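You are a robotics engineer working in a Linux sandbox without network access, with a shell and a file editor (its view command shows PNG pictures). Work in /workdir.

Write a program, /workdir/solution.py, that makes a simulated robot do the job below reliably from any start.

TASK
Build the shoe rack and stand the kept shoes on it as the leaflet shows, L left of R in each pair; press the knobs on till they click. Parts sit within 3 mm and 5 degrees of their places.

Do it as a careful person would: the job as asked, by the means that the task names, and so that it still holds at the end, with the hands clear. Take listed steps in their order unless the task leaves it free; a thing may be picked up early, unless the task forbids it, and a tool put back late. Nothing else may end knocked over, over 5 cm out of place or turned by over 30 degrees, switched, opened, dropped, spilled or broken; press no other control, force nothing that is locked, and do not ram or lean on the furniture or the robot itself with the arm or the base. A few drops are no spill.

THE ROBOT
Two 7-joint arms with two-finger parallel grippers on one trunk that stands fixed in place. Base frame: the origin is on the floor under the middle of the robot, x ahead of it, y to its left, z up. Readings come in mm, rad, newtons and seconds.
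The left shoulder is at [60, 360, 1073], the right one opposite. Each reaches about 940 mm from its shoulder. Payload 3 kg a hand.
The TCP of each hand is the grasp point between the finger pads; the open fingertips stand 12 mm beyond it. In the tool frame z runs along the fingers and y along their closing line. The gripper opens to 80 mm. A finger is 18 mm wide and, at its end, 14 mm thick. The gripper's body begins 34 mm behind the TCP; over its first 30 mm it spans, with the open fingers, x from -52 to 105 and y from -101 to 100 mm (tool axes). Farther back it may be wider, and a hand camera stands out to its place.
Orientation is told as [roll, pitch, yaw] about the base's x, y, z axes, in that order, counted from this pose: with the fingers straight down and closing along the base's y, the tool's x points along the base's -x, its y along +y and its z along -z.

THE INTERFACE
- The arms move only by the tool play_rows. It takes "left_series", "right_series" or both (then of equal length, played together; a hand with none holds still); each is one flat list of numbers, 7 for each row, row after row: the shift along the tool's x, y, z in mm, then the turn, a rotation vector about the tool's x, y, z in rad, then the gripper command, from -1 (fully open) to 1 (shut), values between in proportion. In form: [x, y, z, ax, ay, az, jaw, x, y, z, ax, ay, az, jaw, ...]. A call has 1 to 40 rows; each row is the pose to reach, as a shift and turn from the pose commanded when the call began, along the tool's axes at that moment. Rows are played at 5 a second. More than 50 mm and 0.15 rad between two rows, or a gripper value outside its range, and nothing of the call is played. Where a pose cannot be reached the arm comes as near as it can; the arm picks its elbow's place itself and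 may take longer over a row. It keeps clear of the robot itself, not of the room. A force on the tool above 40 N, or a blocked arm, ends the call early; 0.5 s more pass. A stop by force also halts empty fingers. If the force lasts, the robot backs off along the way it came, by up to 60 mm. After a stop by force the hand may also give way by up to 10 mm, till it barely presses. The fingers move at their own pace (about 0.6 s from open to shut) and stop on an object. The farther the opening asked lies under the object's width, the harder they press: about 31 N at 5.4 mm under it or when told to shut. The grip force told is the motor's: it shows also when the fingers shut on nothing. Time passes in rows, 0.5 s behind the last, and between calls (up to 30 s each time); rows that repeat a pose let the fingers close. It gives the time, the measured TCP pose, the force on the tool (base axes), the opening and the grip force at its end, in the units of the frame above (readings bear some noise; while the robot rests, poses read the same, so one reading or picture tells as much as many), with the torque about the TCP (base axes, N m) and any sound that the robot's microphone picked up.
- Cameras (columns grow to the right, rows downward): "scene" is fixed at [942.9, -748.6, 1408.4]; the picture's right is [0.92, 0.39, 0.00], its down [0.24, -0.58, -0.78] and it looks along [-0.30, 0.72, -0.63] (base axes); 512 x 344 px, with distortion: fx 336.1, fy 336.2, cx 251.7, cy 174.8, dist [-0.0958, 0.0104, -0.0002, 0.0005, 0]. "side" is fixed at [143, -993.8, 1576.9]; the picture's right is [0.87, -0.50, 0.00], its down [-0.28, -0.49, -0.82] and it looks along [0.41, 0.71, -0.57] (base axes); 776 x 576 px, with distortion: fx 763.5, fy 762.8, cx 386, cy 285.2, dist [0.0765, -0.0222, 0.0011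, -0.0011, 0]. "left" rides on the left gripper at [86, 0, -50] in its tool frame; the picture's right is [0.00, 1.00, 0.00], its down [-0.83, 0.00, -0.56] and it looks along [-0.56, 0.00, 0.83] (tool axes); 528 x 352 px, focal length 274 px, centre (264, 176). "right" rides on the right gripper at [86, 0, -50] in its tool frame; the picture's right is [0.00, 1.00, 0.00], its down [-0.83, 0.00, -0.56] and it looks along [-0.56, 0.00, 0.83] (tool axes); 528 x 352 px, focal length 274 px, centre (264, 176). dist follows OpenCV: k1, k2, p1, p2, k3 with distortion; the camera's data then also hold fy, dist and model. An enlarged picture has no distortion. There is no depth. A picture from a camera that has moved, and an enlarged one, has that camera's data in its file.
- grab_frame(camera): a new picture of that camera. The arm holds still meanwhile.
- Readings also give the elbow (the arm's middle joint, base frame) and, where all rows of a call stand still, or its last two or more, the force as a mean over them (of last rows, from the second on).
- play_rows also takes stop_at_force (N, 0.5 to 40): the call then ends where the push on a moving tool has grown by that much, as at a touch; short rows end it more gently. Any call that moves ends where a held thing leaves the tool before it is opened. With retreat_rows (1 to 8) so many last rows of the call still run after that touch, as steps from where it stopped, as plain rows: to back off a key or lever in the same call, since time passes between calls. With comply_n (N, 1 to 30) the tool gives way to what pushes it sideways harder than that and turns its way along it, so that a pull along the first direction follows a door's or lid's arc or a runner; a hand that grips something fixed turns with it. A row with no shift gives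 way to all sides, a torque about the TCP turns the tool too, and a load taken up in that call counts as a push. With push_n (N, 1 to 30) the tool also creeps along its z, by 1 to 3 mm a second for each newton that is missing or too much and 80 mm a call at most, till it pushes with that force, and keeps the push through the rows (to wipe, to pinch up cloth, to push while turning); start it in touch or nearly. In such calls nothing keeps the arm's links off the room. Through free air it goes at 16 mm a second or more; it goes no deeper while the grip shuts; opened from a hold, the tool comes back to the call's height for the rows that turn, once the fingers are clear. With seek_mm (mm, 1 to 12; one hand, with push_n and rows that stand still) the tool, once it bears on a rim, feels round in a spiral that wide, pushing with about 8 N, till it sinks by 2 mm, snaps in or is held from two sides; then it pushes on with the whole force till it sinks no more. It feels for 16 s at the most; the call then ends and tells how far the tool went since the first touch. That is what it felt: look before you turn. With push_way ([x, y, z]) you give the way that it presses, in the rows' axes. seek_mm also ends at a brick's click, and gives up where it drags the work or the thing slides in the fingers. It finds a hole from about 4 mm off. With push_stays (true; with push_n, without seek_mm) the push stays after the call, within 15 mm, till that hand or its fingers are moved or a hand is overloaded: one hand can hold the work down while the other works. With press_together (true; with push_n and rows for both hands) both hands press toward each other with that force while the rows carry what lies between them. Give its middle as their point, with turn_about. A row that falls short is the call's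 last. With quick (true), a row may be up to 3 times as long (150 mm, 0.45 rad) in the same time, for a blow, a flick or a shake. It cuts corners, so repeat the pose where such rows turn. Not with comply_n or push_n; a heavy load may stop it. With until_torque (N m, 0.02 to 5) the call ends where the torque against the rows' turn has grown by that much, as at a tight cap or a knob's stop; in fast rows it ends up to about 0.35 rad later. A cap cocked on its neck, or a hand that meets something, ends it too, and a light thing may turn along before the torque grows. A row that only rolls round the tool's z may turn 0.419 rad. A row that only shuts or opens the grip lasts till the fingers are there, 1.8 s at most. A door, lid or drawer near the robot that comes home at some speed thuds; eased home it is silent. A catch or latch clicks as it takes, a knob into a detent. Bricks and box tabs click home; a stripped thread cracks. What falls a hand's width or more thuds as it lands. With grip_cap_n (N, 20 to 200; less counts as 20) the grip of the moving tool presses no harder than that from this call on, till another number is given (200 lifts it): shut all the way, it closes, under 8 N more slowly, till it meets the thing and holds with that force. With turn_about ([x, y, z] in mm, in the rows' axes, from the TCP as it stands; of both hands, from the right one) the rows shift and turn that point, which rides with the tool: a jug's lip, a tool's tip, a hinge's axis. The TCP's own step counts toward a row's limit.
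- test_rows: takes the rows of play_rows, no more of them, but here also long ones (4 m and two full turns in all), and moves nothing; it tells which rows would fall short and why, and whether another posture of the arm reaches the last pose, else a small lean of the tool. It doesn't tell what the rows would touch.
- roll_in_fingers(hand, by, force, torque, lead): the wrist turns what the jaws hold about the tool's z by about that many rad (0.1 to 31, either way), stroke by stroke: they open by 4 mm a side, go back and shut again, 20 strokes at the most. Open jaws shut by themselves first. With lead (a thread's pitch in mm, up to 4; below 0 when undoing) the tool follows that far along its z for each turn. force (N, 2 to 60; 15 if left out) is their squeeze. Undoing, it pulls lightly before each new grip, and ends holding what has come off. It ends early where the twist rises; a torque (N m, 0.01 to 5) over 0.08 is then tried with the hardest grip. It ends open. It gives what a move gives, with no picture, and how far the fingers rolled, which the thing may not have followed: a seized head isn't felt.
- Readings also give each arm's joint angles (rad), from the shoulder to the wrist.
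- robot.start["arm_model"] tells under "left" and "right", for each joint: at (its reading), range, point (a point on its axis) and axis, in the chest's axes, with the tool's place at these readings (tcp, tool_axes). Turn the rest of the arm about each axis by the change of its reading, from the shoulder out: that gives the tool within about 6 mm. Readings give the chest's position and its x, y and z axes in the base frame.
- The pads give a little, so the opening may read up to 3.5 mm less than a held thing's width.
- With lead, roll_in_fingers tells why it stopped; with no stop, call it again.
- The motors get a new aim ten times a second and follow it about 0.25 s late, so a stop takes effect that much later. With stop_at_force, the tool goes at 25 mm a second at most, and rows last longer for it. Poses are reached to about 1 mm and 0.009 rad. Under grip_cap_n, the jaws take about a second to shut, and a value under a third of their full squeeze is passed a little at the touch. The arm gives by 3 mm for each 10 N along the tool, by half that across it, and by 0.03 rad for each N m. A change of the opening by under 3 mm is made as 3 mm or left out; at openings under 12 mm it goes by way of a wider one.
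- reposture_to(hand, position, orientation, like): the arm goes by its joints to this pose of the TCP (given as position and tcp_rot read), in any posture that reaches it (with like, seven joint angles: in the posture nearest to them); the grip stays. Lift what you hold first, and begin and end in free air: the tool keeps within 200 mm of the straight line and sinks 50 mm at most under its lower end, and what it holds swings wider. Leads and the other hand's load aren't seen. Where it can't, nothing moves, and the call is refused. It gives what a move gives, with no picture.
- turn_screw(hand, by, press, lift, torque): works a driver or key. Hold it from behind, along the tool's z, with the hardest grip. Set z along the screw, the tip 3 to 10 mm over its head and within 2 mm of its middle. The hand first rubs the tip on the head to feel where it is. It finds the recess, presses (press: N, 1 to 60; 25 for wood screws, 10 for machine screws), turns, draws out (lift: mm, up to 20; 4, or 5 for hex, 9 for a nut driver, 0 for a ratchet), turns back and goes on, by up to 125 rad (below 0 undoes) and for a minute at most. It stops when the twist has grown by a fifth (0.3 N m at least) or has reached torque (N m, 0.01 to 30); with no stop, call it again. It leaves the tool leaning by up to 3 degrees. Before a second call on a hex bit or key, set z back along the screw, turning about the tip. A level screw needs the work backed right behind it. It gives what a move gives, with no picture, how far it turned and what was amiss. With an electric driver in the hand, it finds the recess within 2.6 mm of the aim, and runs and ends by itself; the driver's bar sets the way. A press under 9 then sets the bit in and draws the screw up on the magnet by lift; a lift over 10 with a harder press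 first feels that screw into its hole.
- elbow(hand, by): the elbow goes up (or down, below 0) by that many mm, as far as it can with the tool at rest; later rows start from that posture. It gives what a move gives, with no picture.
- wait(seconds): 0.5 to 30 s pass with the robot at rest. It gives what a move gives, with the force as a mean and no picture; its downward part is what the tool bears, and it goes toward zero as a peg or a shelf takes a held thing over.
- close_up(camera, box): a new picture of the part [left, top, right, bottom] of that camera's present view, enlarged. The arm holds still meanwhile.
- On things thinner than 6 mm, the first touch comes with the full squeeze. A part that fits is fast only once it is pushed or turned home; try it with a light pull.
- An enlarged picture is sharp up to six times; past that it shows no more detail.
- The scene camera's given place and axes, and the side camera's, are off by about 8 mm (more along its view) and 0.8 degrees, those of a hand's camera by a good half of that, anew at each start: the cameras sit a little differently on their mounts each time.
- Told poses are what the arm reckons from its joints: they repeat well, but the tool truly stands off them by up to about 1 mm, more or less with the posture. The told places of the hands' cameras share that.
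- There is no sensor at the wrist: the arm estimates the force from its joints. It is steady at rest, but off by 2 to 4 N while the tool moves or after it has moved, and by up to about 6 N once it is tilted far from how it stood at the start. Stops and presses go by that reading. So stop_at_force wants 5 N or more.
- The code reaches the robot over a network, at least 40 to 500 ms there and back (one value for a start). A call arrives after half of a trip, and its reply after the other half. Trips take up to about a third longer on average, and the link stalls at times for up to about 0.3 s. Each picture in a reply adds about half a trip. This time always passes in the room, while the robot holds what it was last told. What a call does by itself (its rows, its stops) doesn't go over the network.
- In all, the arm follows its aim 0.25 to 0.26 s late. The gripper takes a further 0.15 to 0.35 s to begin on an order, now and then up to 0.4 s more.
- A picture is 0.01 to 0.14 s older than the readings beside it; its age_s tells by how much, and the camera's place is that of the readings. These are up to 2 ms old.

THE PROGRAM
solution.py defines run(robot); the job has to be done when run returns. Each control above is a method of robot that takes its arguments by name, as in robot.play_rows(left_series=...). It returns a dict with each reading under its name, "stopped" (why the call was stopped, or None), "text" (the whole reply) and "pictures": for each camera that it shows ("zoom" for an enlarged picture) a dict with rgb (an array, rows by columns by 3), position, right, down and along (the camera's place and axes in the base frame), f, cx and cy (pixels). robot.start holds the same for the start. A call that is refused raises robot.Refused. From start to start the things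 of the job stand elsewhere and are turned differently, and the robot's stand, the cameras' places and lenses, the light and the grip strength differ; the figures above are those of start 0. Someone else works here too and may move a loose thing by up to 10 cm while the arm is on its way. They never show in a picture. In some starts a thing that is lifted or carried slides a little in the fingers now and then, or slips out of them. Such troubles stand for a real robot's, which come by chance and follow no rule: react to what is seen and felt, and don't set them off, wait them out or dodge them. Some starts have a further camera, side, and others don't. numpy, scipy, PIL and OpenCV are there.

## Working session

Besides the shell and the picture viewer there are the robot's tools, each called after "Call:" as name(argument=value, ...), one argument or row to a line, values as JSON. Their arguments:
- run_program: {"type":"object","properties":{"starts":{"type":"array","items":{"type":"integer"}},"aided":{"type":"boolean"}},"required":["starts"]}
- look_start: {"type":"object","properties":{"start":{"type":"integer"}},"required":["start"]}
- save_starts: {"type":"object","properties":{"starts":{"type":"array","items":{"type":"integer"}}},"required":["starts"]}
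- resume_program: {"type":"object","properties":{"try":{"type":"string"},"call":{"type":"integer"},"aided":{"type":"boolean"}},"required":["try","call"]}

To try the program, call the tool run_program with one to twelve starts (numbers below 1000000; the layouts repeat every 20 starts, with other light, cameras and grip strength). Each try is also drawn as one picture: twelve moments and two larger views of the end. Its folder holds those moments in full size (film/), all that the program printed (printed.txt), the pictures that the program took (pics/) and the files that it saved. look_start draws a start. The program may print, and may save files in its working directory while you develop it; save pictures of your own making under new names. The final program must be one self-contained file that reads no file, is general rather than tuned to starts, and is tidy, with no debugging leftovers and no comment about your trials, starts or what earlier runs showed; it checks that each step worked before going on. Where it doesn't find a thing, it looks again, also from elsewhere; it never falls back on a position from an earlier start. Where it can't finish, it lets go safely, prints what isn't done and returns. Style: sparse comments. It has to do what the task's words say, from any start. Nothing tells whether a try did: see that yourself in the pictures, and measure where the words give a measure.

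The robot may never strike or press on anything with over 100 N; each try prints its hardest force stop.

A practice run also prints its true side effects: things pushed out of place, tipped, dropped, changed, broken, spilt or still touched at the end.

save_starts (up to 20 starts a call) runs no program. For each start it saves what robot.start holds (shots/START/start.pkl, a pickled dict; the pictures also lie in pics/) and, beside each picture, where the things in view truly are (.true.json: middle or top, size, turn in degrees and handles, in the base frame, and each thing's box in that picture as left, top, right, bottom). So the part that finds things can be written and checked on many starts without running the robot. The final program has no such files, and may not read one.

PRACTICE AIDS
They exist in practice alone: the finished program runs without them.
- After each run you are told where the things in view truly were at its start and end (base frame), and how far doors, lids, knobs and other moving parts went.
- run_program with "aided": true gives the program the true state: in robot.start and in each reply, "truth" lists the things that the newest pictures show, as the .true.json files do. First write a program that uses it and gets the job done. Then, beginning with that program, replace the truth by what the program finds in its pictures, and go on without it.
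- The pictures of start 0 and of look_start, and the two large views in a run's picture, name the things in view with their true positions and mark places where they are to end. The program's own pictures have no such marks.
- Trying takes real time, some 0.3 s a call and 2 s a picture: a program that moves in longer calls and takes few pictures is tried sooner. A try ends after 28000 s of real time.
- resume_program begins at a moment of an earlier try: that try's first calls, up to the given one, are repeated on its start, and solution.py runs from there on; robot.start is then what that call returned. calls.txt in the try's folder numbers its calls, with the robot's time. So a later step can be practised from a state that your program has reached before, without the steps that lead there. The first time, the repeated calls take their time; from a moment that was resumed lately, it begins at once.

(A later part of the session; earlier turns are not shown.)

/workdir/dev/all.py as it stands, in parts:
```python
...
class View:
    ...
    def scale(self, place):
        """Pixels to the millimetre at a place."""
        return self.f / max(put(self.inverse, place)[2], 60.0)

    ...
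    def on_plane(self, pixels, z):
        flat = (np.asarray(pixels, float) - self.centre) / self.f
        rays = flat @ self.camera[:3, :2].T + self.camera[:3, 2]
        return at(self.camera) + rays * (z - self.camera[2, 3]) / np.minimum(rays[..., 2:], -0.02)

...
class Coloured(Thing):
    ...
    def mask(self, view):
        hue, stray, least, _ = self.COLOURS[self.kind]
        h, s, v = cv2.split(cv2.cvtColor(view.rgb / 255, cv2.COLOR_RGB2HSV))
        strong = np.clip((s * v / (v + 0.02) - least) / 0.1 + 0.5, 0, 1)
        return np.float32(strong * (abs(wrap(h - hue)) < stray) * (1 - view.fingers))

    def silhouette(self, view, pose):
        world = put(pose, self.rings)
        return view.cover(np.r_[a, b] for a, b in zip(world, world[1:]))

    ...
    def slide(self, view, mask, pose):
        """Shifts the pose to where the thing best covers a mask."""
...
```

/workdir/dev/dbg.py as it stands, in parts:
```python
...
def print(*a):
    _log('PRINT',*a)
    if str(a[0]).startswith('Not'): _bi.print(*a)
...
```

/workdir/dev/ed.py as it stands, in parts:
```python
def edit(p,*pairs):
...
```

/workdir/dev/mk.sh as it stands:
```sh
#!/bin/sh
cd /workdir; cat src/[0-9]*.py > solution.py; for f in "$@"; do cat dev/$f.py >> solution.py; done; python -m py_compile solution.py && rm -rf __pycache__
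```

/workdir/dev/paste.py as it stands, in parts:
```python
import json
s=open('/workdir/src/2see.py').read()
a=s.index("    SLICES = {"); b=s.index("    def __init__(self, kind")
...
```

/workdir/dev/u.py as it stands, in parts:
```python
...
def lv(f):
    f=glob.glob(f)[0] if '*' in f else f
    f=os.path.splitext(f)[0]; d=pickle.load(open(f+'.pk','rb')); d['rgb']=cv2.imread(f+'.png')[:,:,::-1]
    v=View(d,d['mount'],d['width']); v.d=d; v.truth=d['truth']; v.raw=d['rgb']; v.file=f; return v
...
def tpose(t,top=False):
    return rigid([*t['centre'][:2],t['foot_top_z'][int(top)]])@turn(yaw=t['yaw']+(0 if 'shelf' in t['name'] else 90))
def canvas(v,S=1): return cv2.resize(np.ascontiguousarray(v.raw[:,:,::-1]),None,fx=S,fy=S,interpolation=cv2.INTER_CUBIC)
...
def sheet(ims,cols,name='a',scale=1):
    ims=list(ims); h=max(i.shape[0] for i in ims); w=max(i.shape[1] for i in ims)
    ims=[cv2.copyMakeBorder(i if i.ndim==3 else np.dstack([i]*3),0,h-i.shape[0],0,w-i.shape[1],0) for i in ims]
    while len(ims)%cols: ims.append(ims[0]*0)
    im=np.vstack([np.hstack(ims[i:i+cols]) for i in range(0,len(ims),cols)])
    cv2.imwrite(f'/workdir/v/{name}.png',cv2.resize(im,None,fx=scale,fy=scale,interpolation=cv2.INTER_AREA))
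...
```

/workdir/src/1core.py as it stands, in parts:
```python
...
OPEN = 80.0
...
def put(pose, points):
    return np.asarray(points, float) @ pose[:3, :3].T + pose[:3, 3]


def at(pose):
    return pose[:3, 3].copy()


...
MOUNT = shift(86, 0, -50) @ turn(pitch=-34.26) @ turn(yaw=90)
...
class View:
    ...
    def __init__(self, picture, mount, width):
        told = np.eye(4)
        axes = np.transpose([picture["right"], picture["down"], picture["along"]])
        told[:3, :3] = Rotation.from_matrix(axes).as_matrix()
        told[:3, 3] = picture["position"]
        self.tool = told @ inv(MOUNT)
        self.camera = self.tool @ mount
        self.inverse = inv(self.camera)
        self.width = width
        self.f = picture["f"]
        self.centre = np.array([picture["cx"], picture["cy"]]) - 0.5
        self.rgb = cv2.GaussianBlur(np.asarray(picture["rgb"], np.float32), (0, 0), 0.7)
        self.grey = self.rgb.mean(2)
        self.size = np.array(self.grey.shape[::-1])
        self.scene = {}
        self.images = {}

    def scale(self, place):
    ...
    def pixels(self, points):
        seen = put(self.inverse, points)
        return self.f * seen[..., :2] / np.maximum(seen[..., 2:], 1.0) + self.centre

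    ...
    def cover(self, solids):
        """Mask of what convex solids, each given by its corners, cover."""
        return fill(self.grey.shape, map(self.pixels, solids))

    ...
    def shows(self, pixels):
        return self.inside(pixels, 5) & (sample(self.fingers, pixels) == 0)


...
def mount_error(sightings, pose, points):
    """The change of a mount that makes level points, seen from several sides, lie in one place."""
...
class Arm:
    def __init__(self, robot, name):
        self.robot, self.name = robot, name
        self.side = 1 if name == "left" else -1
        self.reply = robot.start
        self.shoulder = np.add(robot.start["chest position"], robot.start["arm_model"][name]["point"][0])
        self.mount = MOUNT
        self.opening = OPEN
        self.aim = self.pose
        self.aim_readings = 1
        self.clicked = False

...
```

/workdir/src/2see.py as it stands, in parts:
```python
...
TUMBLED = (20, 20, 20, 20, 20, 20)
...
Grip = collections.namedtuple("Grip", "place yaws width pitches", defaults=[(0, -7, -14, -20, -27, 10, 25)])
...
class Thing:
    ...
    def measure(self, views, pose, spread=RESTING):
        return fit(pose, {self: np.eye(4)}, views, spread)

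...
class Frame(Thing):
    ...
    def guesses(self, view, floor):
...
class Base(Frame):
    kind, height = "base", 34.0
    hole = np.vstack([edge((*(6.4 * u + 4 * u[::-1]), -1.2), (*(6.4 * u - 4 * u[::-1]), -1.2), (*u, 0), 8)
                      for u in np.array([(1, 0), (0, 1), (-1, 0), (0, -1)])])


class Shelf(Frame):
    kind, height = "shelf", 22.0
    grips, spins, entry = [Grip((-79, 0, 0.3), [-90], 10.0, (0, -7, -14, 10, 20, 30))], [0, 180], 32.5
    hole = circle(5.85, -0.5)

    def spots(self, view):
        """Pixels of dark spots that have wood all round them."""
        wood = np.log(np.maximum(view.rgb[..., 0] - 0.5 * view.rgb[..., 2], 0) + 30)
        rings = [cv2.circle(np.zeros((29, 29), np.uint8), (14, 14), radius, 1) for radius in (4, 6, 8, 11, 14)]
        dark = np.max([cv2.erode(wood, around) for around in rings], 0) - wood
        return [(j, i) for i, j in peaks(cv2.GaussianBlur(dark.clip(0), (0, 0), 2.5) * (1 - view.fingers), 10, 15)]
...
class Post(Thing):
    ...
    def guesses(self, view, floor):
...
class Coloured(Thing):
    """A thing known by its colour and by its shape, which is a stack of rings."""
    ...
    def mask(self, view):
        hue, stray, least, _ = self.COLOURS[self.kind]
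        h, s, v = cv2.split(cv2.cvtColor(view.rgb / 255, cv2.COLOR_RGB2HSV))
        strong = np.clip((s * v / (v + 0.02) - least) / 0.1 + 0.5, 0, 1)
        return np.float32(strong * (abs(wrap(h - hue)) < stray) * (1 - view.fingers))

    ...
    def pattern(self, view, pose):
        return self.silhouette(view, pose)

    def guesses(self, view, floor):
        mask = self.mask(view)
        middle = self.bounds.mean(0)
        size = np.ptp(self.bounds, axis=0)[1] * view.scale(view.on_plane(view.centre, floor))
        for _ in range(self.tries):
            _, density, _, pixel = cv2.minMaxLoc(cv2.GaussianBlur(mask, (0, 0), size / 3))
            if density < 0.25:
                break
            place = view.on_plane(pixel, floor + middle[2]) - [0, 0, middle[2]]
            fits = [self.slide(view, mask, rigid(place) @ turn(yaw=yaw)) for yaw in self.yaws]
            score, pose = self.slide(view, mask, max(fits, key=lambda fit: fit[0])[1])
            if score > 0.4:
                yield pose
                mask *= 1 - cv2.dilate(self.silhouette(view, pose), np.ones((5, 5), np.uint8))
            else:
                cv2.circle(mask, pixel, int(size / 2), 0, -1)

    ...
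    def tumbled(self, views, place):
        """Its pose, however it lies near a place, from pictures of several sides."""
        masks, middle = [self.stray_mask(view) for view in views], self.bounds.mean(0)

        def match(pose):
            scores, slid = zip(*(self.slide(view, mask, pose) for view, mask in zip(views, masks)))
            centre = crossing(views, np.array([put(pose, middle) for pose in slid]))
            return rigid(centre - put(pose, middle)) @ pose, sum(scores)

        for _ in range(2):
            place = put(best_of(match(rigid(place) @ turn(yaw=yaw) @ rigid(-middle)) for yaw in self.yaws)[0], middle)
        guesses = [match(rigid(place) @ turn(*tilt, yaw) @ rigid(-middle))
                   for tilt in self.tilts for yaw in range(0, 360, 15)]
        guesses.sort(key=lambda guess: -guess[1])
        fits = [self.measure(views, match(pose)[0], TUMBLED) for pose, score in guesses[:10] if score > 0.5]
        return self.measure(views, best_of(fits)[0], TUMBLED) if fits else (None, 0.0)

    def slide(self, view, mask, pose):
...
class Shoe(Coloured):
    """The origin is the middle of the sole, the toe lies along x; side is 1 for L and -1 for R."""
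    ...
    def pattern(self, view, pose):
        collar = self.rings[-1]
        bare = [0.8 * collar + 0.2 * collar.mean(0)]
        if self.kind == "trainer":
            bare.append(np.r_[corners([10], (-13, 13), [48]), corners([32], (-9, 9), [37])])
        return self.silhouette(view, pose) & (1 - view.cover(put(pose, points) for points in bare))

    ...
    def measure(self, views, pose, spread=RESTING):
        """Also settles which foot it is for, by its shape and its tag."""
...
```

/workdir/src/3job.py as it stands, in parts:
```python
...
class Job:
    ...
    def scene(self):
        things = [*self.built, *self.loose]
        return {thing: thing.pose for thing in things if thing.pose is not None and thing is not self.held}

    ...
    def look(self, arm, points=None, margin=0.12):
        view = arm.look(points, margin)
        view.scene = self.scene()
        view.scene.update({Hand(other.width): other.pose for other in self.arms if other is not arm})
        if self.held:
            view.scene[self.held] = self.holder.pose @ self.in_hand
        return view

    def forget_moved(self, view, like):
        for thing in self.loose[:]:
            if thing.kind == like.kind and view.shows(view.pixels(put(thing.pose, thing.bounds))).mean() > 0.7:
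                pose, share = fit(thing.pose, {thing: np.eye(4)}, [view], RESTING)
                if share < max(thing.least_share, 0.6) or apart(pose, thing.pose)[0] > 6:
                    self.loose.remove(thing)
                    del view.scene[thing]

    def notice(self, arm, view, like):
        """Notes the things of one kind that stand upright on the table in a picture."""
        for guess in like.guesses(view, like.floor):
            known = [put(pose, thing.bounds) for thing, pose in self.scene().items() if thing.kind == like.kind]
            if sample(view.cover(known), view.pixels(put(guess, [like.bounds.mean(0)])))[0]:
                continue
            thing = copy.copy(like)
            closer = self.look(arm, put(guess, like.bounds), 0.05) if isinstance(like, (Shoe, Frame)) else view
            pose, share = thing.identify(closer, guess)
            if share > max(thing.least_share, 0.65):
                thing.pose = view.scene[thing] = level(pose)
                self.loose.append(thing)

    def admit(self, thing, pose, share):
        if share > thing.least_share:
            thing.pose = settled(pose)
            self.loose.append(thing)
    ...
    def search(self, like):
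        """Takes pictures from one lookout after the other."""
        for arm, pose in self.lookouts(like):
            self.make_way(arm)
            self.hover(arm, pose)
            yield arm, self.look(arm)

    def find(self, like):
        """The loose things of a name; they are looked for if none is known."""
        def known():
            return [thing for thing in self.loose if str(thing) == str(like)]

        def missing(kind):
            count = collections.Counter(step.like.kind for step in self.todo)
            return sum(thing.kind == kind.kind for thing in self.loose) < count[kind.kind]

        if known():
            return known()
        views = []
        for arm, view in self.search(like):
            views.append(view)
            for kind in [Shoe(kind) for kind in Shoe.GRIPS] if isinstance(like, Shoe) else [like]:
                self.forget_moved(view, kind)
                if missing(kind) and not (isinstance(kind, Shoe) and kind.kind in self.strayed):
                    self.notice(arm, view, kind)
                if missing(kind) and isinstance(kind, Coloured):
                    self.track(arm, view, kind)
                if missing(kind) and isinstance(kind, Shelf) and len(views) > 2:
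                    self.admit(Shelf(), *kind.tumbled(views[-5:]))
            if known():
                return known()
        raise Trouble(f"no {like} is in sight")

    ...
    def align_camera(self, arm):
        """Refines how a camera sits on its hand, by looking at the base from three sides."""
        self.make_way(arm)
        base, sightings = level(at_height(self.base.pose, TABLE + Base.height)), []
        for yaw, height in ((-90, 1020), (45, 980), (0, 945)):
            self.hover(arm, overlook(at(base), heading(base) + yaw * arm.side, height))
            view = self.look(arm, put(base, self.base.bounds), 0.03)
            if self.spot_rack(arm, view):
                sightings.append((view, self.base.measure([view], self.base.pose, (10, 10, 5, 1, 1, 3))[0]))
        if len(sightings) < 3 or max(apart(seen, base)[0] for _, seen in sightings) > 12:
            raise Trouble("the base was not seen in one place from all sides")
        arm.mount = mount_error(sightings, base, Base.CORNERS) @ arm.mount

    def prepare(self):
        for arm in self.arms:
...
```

```bash
cd /workdir/dev && cat ed.py && cat > e4.py <<'E'
from ed import edit
edit('/workdir/src/1core.py',
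"""        self.scene = {}
        self.images = {}
""","""        self.balance = np.ones(3)
        self.scene = {}
        self.images = {}
""",
"""        self.mount = MOUNT
        self.opening = OPEN
""","""        self.mount = MOUNT
        self.balance = np.ones(3)
        self.opening = OPEN
""")
edit('/workdir/src/2see.py',
"cv2.cvtColor(view.rgb / 255, cv2.COLOR_RGB2HSV)","cv2.cvtColor(view.rgb * np.float32(view.balance / 255), cv2.COLOR_RGB2HSV)",
"Grip((-79, 0, 0.3)","Grip((-79, 0, 1.2)",
"""                      for u in np.array([(1, 0), (0, 1), (-1, 0), (0, -1)])])
""","""                      for u in np.array([(1, 0), (0, 1), (-1, 0), (0, -1)])])

    def balance(self, view, pose):
        \"\"\"The gains of red, green and blue that take a camera's colour cast off the wood.\"\"\"
        wood = np.median(view.rgb[view.cover([put(pose, self.CORNERS)]) > 0], axis=0)
        return np.clip(wood[0] / wood * [1, 0.775, 0.535], 0.95, 1.6)
""",
"""        fits = [self.measure(views, match(pose)[0], TUMBLED) for pose, score in guesses[:10] if score > 0.5]
""","""        fits = [self.measure(views, match(pose)[0], TUMBLED) for pose, score in guesses[:10] if score > 0.5]
        fits = [result for result in fits if all(view.shows(view.pixels(put(result[0], [middle]))) for view in views)]
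""")
edit('/workdir/src/3job.py',
"""        view.scene = self.scene()
""","""        view.balance, view.scene = arm.balance, self.scene()
""",
"""        arm.mount = mount_error(sightings, base, Base.CORNERS) @ arm.mount
""","""        arm.mount = mount_error(sightings, base, Base.CORNERS) @ arm.mount
        arm.balance = self.base.balance(*sightings[-1])
""")
E
python e4.py && cat > t18.py <<'E'
from u import *
import time
seen=set(); bad=0; n=0
for d in sorted(glob.glob('/workdir/runs/0*'))[::-1]:
    s=int(d.split('start')[1]); fs=sorted(glob.glob(d+'/v*align_camera.png'))
    if s in seen or len(fs)!=6: continue
    v=lv(fs[-1]); B=[t for t in v.truth or [] if 'base' in t['name']]
    if not B: continue
    bal=Base().balance(v,tpose(B[0],True))
    for f in sorted(glob.glob(d+'/v*find-search.png'))[:4]:
        v=lv(f)
        if not v.truth or at(v.tool)[1]>-80: continue
        seen.add(s); o=[]
        v.balance=bal
        for kind in Shoe.GRIPS:
            G=list(Shoe(kind).guesses(v,744)); T=[t for t in v.truth if t['name'].endswith(kind)]
            ok=sum(any(norm(at(g)[:2]-t['centre'][:2])<25 for g in G) for t in T); o.append((ok,len(G)))
        n+=1
        if o!=[(2,2)]*3 or s==72: print(s,bal,o)
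        break
print(n)
E
python t18.py
```

```text
def edit(p,*pairs):
    p='/workdir/'+p; s=open(p).read()
    for a,b in zip(pairs[::2],pairs[1::2]):
        if isinstance(a,tuple):
            i=s.index(a[0]); j=s.index(a[1],i); s=s[:i]+b+s[j:]
        else:
            assert s.count(a)==1,(s.count(a),a); s=s.replace(a,b)
    open(p,'w').write(s)Traceback (most recent call last):
  File "/workdir/dev/e4.py", line 2, in <module>
    edit('/workdir/src/1core.py',
    ~~~~^^^^^^^^^^^^^^^^^^^^^^^^^
    """        self.scene = {}
    ^^^^^^^^^^^^^^^^^^^^^^^^^^
    ...<9 lines>...
            self.opening = OPEN
            ^^^^^^^^^^^^^^^^^^^
    """)
    ^^^^
  File "/workdir/dev/ed.py", line 2, in edit
    p='/workdir/'+p; s=open(p).read()
                       ~~~~^^^
FileNotFoundError: [Errno 2] No such file or directory: '/workdir//workdir/src/1core.py'
python3.13: can't open file '/workdir/dev/t18.py': [Errno 2] No such file or directory
```

```bash
cd /workdir/dev && sed -i "s#'/workdir/src#'src#" e4.py && python e4.py; cat > t18.py <<'E'
from u import *
import time
seen=set(); bad=0; n=0
for d in sorted(glob.glob('/workdir/runs/0*'))[::-1]:
    s=int(d.split('start')[1]); fs=sorted(glob.glob(d+'/v*align_camera.png'))
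    if s in seen or len(fs)!=6: continue
    v=lv(fs[-1]); B=[t for t in v.truth or [] if 'base' in t['name']]
    if not B: continue
    bal=Base().balance(v,tpose(B[0],True))
    for f in sorted(glob.glob(d+'/v*find-search.png'))[:4]:
        v=lv(f)
        if not v.truth or at(v.tool)[1]>-80: continue
        seen.add(s); o=[]
        v.balance=bal
        for kind in Shoe.GRIPS:
            G=list(Shoe(kind).guesses(v,744)); T=[t for t in v.truth if t['name'].endswith(kind)]
            ok=sum(any(norm(at(g)[:2]-t['centre'][:2])<25 for g in G) for t in T); o.append((ok,len(G)))
        n+=1
        if o!=[(2,2)]*3 or s==72: print(s,bal,o)
        break
print(n)
E
OMP_NUM_THREADS=1 python t18.py; cd ..; OMP_NUM_THREADS=1; (cd dev; time python fake.py 12 2>&1 | tail -5)
```

```text
76 [1.   0.98 1.02] [(2, 2), (2, 2), (1, 1)]
72 [1.   1.1  1.21] [(2, 2), (2, 2), (1, 1)]
64 [1.   1.04 1.06] [(2, 2), (2, 2), (1, 1)]
63 [1.   0.99 0.97] [(2, 2), (2, 2), (0, 0)]
77 [1.   0.99 0.99] [(2, 2), (2, 2), (1, 1)]
73 [1.   1.05 1.09] [(2, 2), (2, 2), (1, 1)]
68 [1.   1.   1.01] [(2, 2), (2, 2), (1, 1)]
66 [1.   0.96 0.95] [(2, 2), (2, 2), (0, 0)]
65 [1.   1.01 1.07] [(2, 2), (2, 2), (1, 1)]
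62 [1.   1.02 1.02] [(2, 2), (2, 2), (1, 1)]
61 [1.   0.95 0.95] [(2, 2), (2, 2), (1, 1)]
51 [1.   0.98 1.  ] [(2, 2), (2, 2), (1, 1)]
49 [1.   0.95 0.95] [(2, 2), (2, 2), (0, 0)]
59 [1.   1.03 1.04] [(2, 2), (2, 2), (1, 1)]
58 [1.   1.   0.99] [(2, 2), (2, 2), (1, 1)]
56 [1.   1.02 1.01] [(2, 2), (2, 2), (1, 1)]
55 [1.   0.95 0.95] [(2, 2), (2, 2), (1, 1)]
52 [1.   0.99 0.97] [(2, 2), (2, 2), (1, 1)]
47 [1.   1.03 1.1 ] [(2, 2), (2, 2), (1, 1)]
44 [1.   0.99 0.96] [(2, 2), (2, 2), (1, 1)]
42 [1.   0.99 0.95] [(2, 2), (2, 2), (1, 1)]
40 [1.   0.96 0.95] [(2, 2), (2, 2), (1, 1)]
8 [1.   1.   1.01] [(2, 2), (2, 2), (1, 1)]
5 [1.   1.01 1.01] [(2, 2), (2, 2), (1, 1)]
14 [1.   1.03 1.07] [(2, 2), (2, 2), (1, 1)]
13 [1.   0.98 0.95] [(2, 2), (2, 2), (1, 1)]
1 [1.   0.96 0.95] [(2, 2), (2, 2), (1, 1)]
32
layout 12 errors 1 1 1 1 1 3 1 1 1 1 2 1 1 0 1 329 calls 97 pics 55 s
real	0m56.287s
user	0m57.431s
sys	0m0.425s
```

```bash
cd /workdir && for d in runs/02[0-3]_*; do echo -n "${d#*runs/}:$(ls $d | grep -E 'v0[0-3].*track.png' | wc -l) "; done; cd dev; cat > t19.py <<'E'
from u import *
for r in ('023_start63','023_start72','023_start76','022_start66','022_start49','023_start60'):
    d='/workdir/runs/'+r; fs=sorted(glob.glob(d+'/v*align_camera.png'))
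    v=lv(fs[-1]); B=[t for t in v.truth or [] if 'base' in t['name']]; bal=Base().balance(v,tpose(B[0],True))
    for f in sorted(glob.glob(d+'/v*find-search.png'))[:4]:
        v=lv(f)
        if at(v.tool)[1]<-80: break
    v.balance=bal; o=[]
    for kind in Shoe.GRIPS:
        S=Shoe(kind); m=S.mask(v); size=np.ptp(S.bounds,axis=0)[1]*v.scale(v.on_plane(v.centre,744)); D=cv2.GaussianBlur(m,(0,0),size/3)
        for t in v.truth:
            if t['name'].endswith(kind): o+=[D[S.silhouette(v,tpose(t))>0].max(),S.slide(v,m,tpose(t))[0]]
        for t in v.truth:
            if t['name'].endswith(kind): m*=1-cv2.dilate(S.silhouette(v,tpose(t)),np.ones((5,5),np.uint8))
        o.append(cv2.GaussianBlur(m,(0,0),size/3).max())
    print(r,np.array(o))
E
python t19.py
```

```text
020_start14:0 020_start17:0 020_start5:0 020_start6:0 020_start8:0 021_start40:2 021_start42:2 021_start43:2 021_start44:2 021_start47:2 021_start49:2 021_start51:2 021_start52:2 021_start55:2 021_start56:2 021_start58:2 021_start59:4 022_start49:2 022_start51:2 022_start61:2 022_start62:2 022_start65:2 022_start66:4 022_start68:2 022_start70:0 022_start73:2 022_start77:2 023_start60:2 023_start63:2 023_start64:2 023_start67:0 023_start72:8 023_start76:2 023_start63 [0.73 0.7  0.86 0.82 0.07 0.76 0.74 0.58 0.7  0.2  0.39 0.48 0.31 0.32 0.1 ]
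023_start72 [0.7  0.74 0.86 0.84 0.   0.77 0.76 0.58 0.72 0.25 0.42 0.54 0.34 0.41 0.23]
023_start76 [0.72 0.72 0.87 0.84 0.   0.78 0.76 0.58 0.73 0.23 0.44 0.54 0.34 0.41 0.22]
022_start66 [0.72 0.69 0.91 0.81 0.08 0.79 0.75 0.63 0.73 0.22 0.39 0.46 0.3  0.36 0.07]
022_start49 [0.72 0.73 0.87 0.8  0.01 0.75 0.72 0.55 0.7  0.21 0.35 0.42 0.26 0.33 0.08]
023_start60 [0.73 0.73 0.89 0.82 0.07 0.87 0.77 0.61 0.7  0.23 0.42 0.47 0.33 0.37 0.1 ]
```

```bash
cd /workdir && diff <(sed -n '/^class Coloured/,/^class Knob/p' runs/020_start5/solution.py) <(sed -n '/^class Coloured/,/^class Knob/p' src/2see.py) | grep -E "^[<>]" | grep -iE "score >|density|0\.[0-9]+, \(" ; cd dev; cat > t19.py <<'E'
from u import *
ims=[]
for r in ('023_start63','023_start72','022_start49'):
    d='/workdir/runs/'+r; fs=sorted(glob.glob(d+'/v*align_camera.png'))
    v=lv(fs[-1]); B=[t for t in v.truth or [] if 'base' in t['name']]; bal=Base().balance(v,tpose(B[0],True))
    for f in sorted(glob.glob(d+'/v*find-search.png'))[:4]:
        v=lv(f)
        if at(v.tool)[1]<-80: break
    v.balance=bal; S=Shoe('trainer'); P=sum(S.pattern(v,tpose(t)) for t in v.truth if 'trainer' in t['name'])
    c=np.int32(np.mean([v.pixels(np.array(t['centre'])) for t in v.truth if 'toddler' in t['name']],0))
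    def crop(im): return cv2.resize(im[max(c[1]-110,0):c[1]+100,max(c[0]-110,0):c[0]+150],None,fx=1.4,fy=1.4)
    ims.append(crop(canvas(v)))
    for col in ((26,12,0.56),(23,7,0.48)):
        Coloured.COLOURS['trainer']=(*col,(1,-1.2,0)); m=S.mask(v)
        ims.append(crop(np.uint8(np.dstack([P*150,m*255,m*255]))))
sheet(ims,3)
E
python t19.py
```

```text
>         density = cv2.GaussianBlur(self.stray_mask(view), (0, 0), size / 3)
>         return [(j, i) for i, j in peaks(density, int(2 * size), 2) if density[i, j] > 0.25]
>         fits = [self.measure(views, match(pose)[0], TUMBLED) for pose, score in guesses[:10] if score > 0.5]
```

View /workdir/v/a.png

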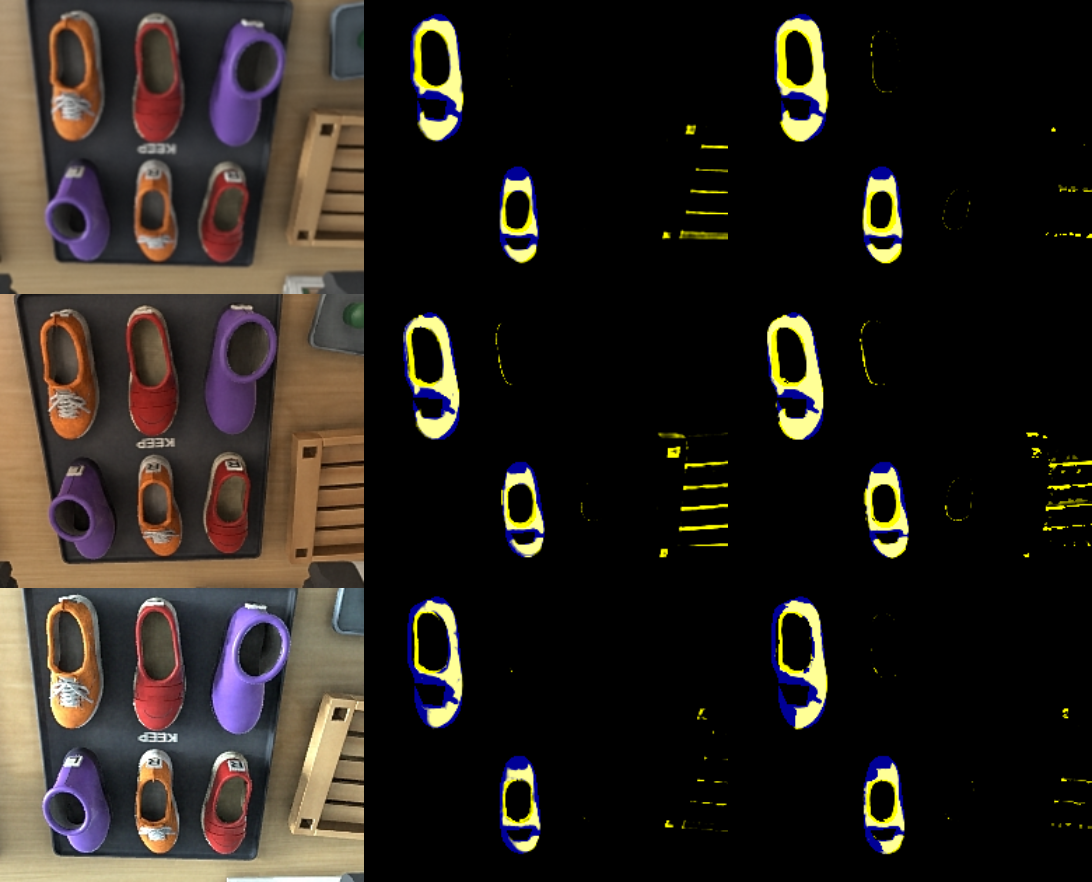

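```bash
cd /workdir/dev && python - <<'E'
from ed import edit
edit('src/2see.py',"if density < 0.25:","if density < 0.2:","if score > 0.4:","if score > 0.25:","if density[i, j] > 0.25]","if density[i, j] > 0.22]")
E
export OMP_NUM_THREADS=1; python t18.py; ./mk.sh dbg
```

```text
76 [1.   0.98 1.02] [(2, 2), (2, 3), (2, 2)]
72 [1.   1.1  1.21] [(2, 2), (2, 3), (2, 2)]
64 [1.   1.04 1.06] [(2, 2), (2, 3), (2, 2)]
73 [1.   1.05 1.09] [(2, 2), (2, 3), (2, 2)]
68 [1.   1.   1.01] [(2, 2), (2, 3), (2, 2)]
51 [1.   0.98 1.  ] [(2, 2), (2, 3), (2, 2)]
49 [1.   0.95 0.95] [(2, 2), (2, 3), (2, 2)]
58 [1.   1.   0.99] [(2, 2), (2, 3), (2, 2)]
52 [1.   0.99 0.97] [(2, 2), (2, 3), (2, 2)]
44 [1.   0.99 0.96] [(2, 2), (2, 3), (2, 2)]
8 [1.   1.   1.01] [(2, 2), (2, 3), (2, 2)]
17 [1.   1.   1.02] [(2, 2), (2, 2), (2, 3)]
18 [1.   1.02 1.07] [(2, 2), (2, 3), (2, 2)]
13 [1.   0.98 0.95] [(2, 2), (2, 3), (2, 2)]
32
```

```bash
cd /workdir/dev && python - <<'E'
from ed import edit
edit('src/3job.py',
"""        def missing(kind):
            count = collections.Counter(step.like.kind for step in self.todo)
            return sum(thing.kind == kind.kind for thing in self.loose) < count[kind.kind]

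""","",
"if missing(kind) and not (","if self.lacks(kind) and not (",
"if missing(kind) and isinstance(kind, Coloured)","if self.lacks(kind) and isinstance(kind, Coloured)",
"if missing(kind) and isinstance(kind, Shelf)","if self.lacks(kind) and isinstance(kind, Shelf)",
"""    def forget_moved(self, view, like):
""","""    def lacks(self, like):
        \"\"\"Whether more things of a kind are still to be fitted than are known.\"\"\"
        return (sum(step.like.kind == like.kind for step in self.todo)
                > sum(thing.kind == like.kind for thing in self.loose))

    def forget_moved(self, view, like):
""",
"""                self.loose.append(thing)

    def admit""","""                self.loose.append(thing)
            if not self.lacks(like):
                return

    def admit""")
E
export OMP_NUM_THREADS=1; python fake.py dbg 3 2>&1 | tail -3; ./mk.sh dbg
```

```text
layout 3 errors 1 1 3 1 1 1 2 3 1 1 1 1 1 2 2 327 calls 97 pics 45 s
```

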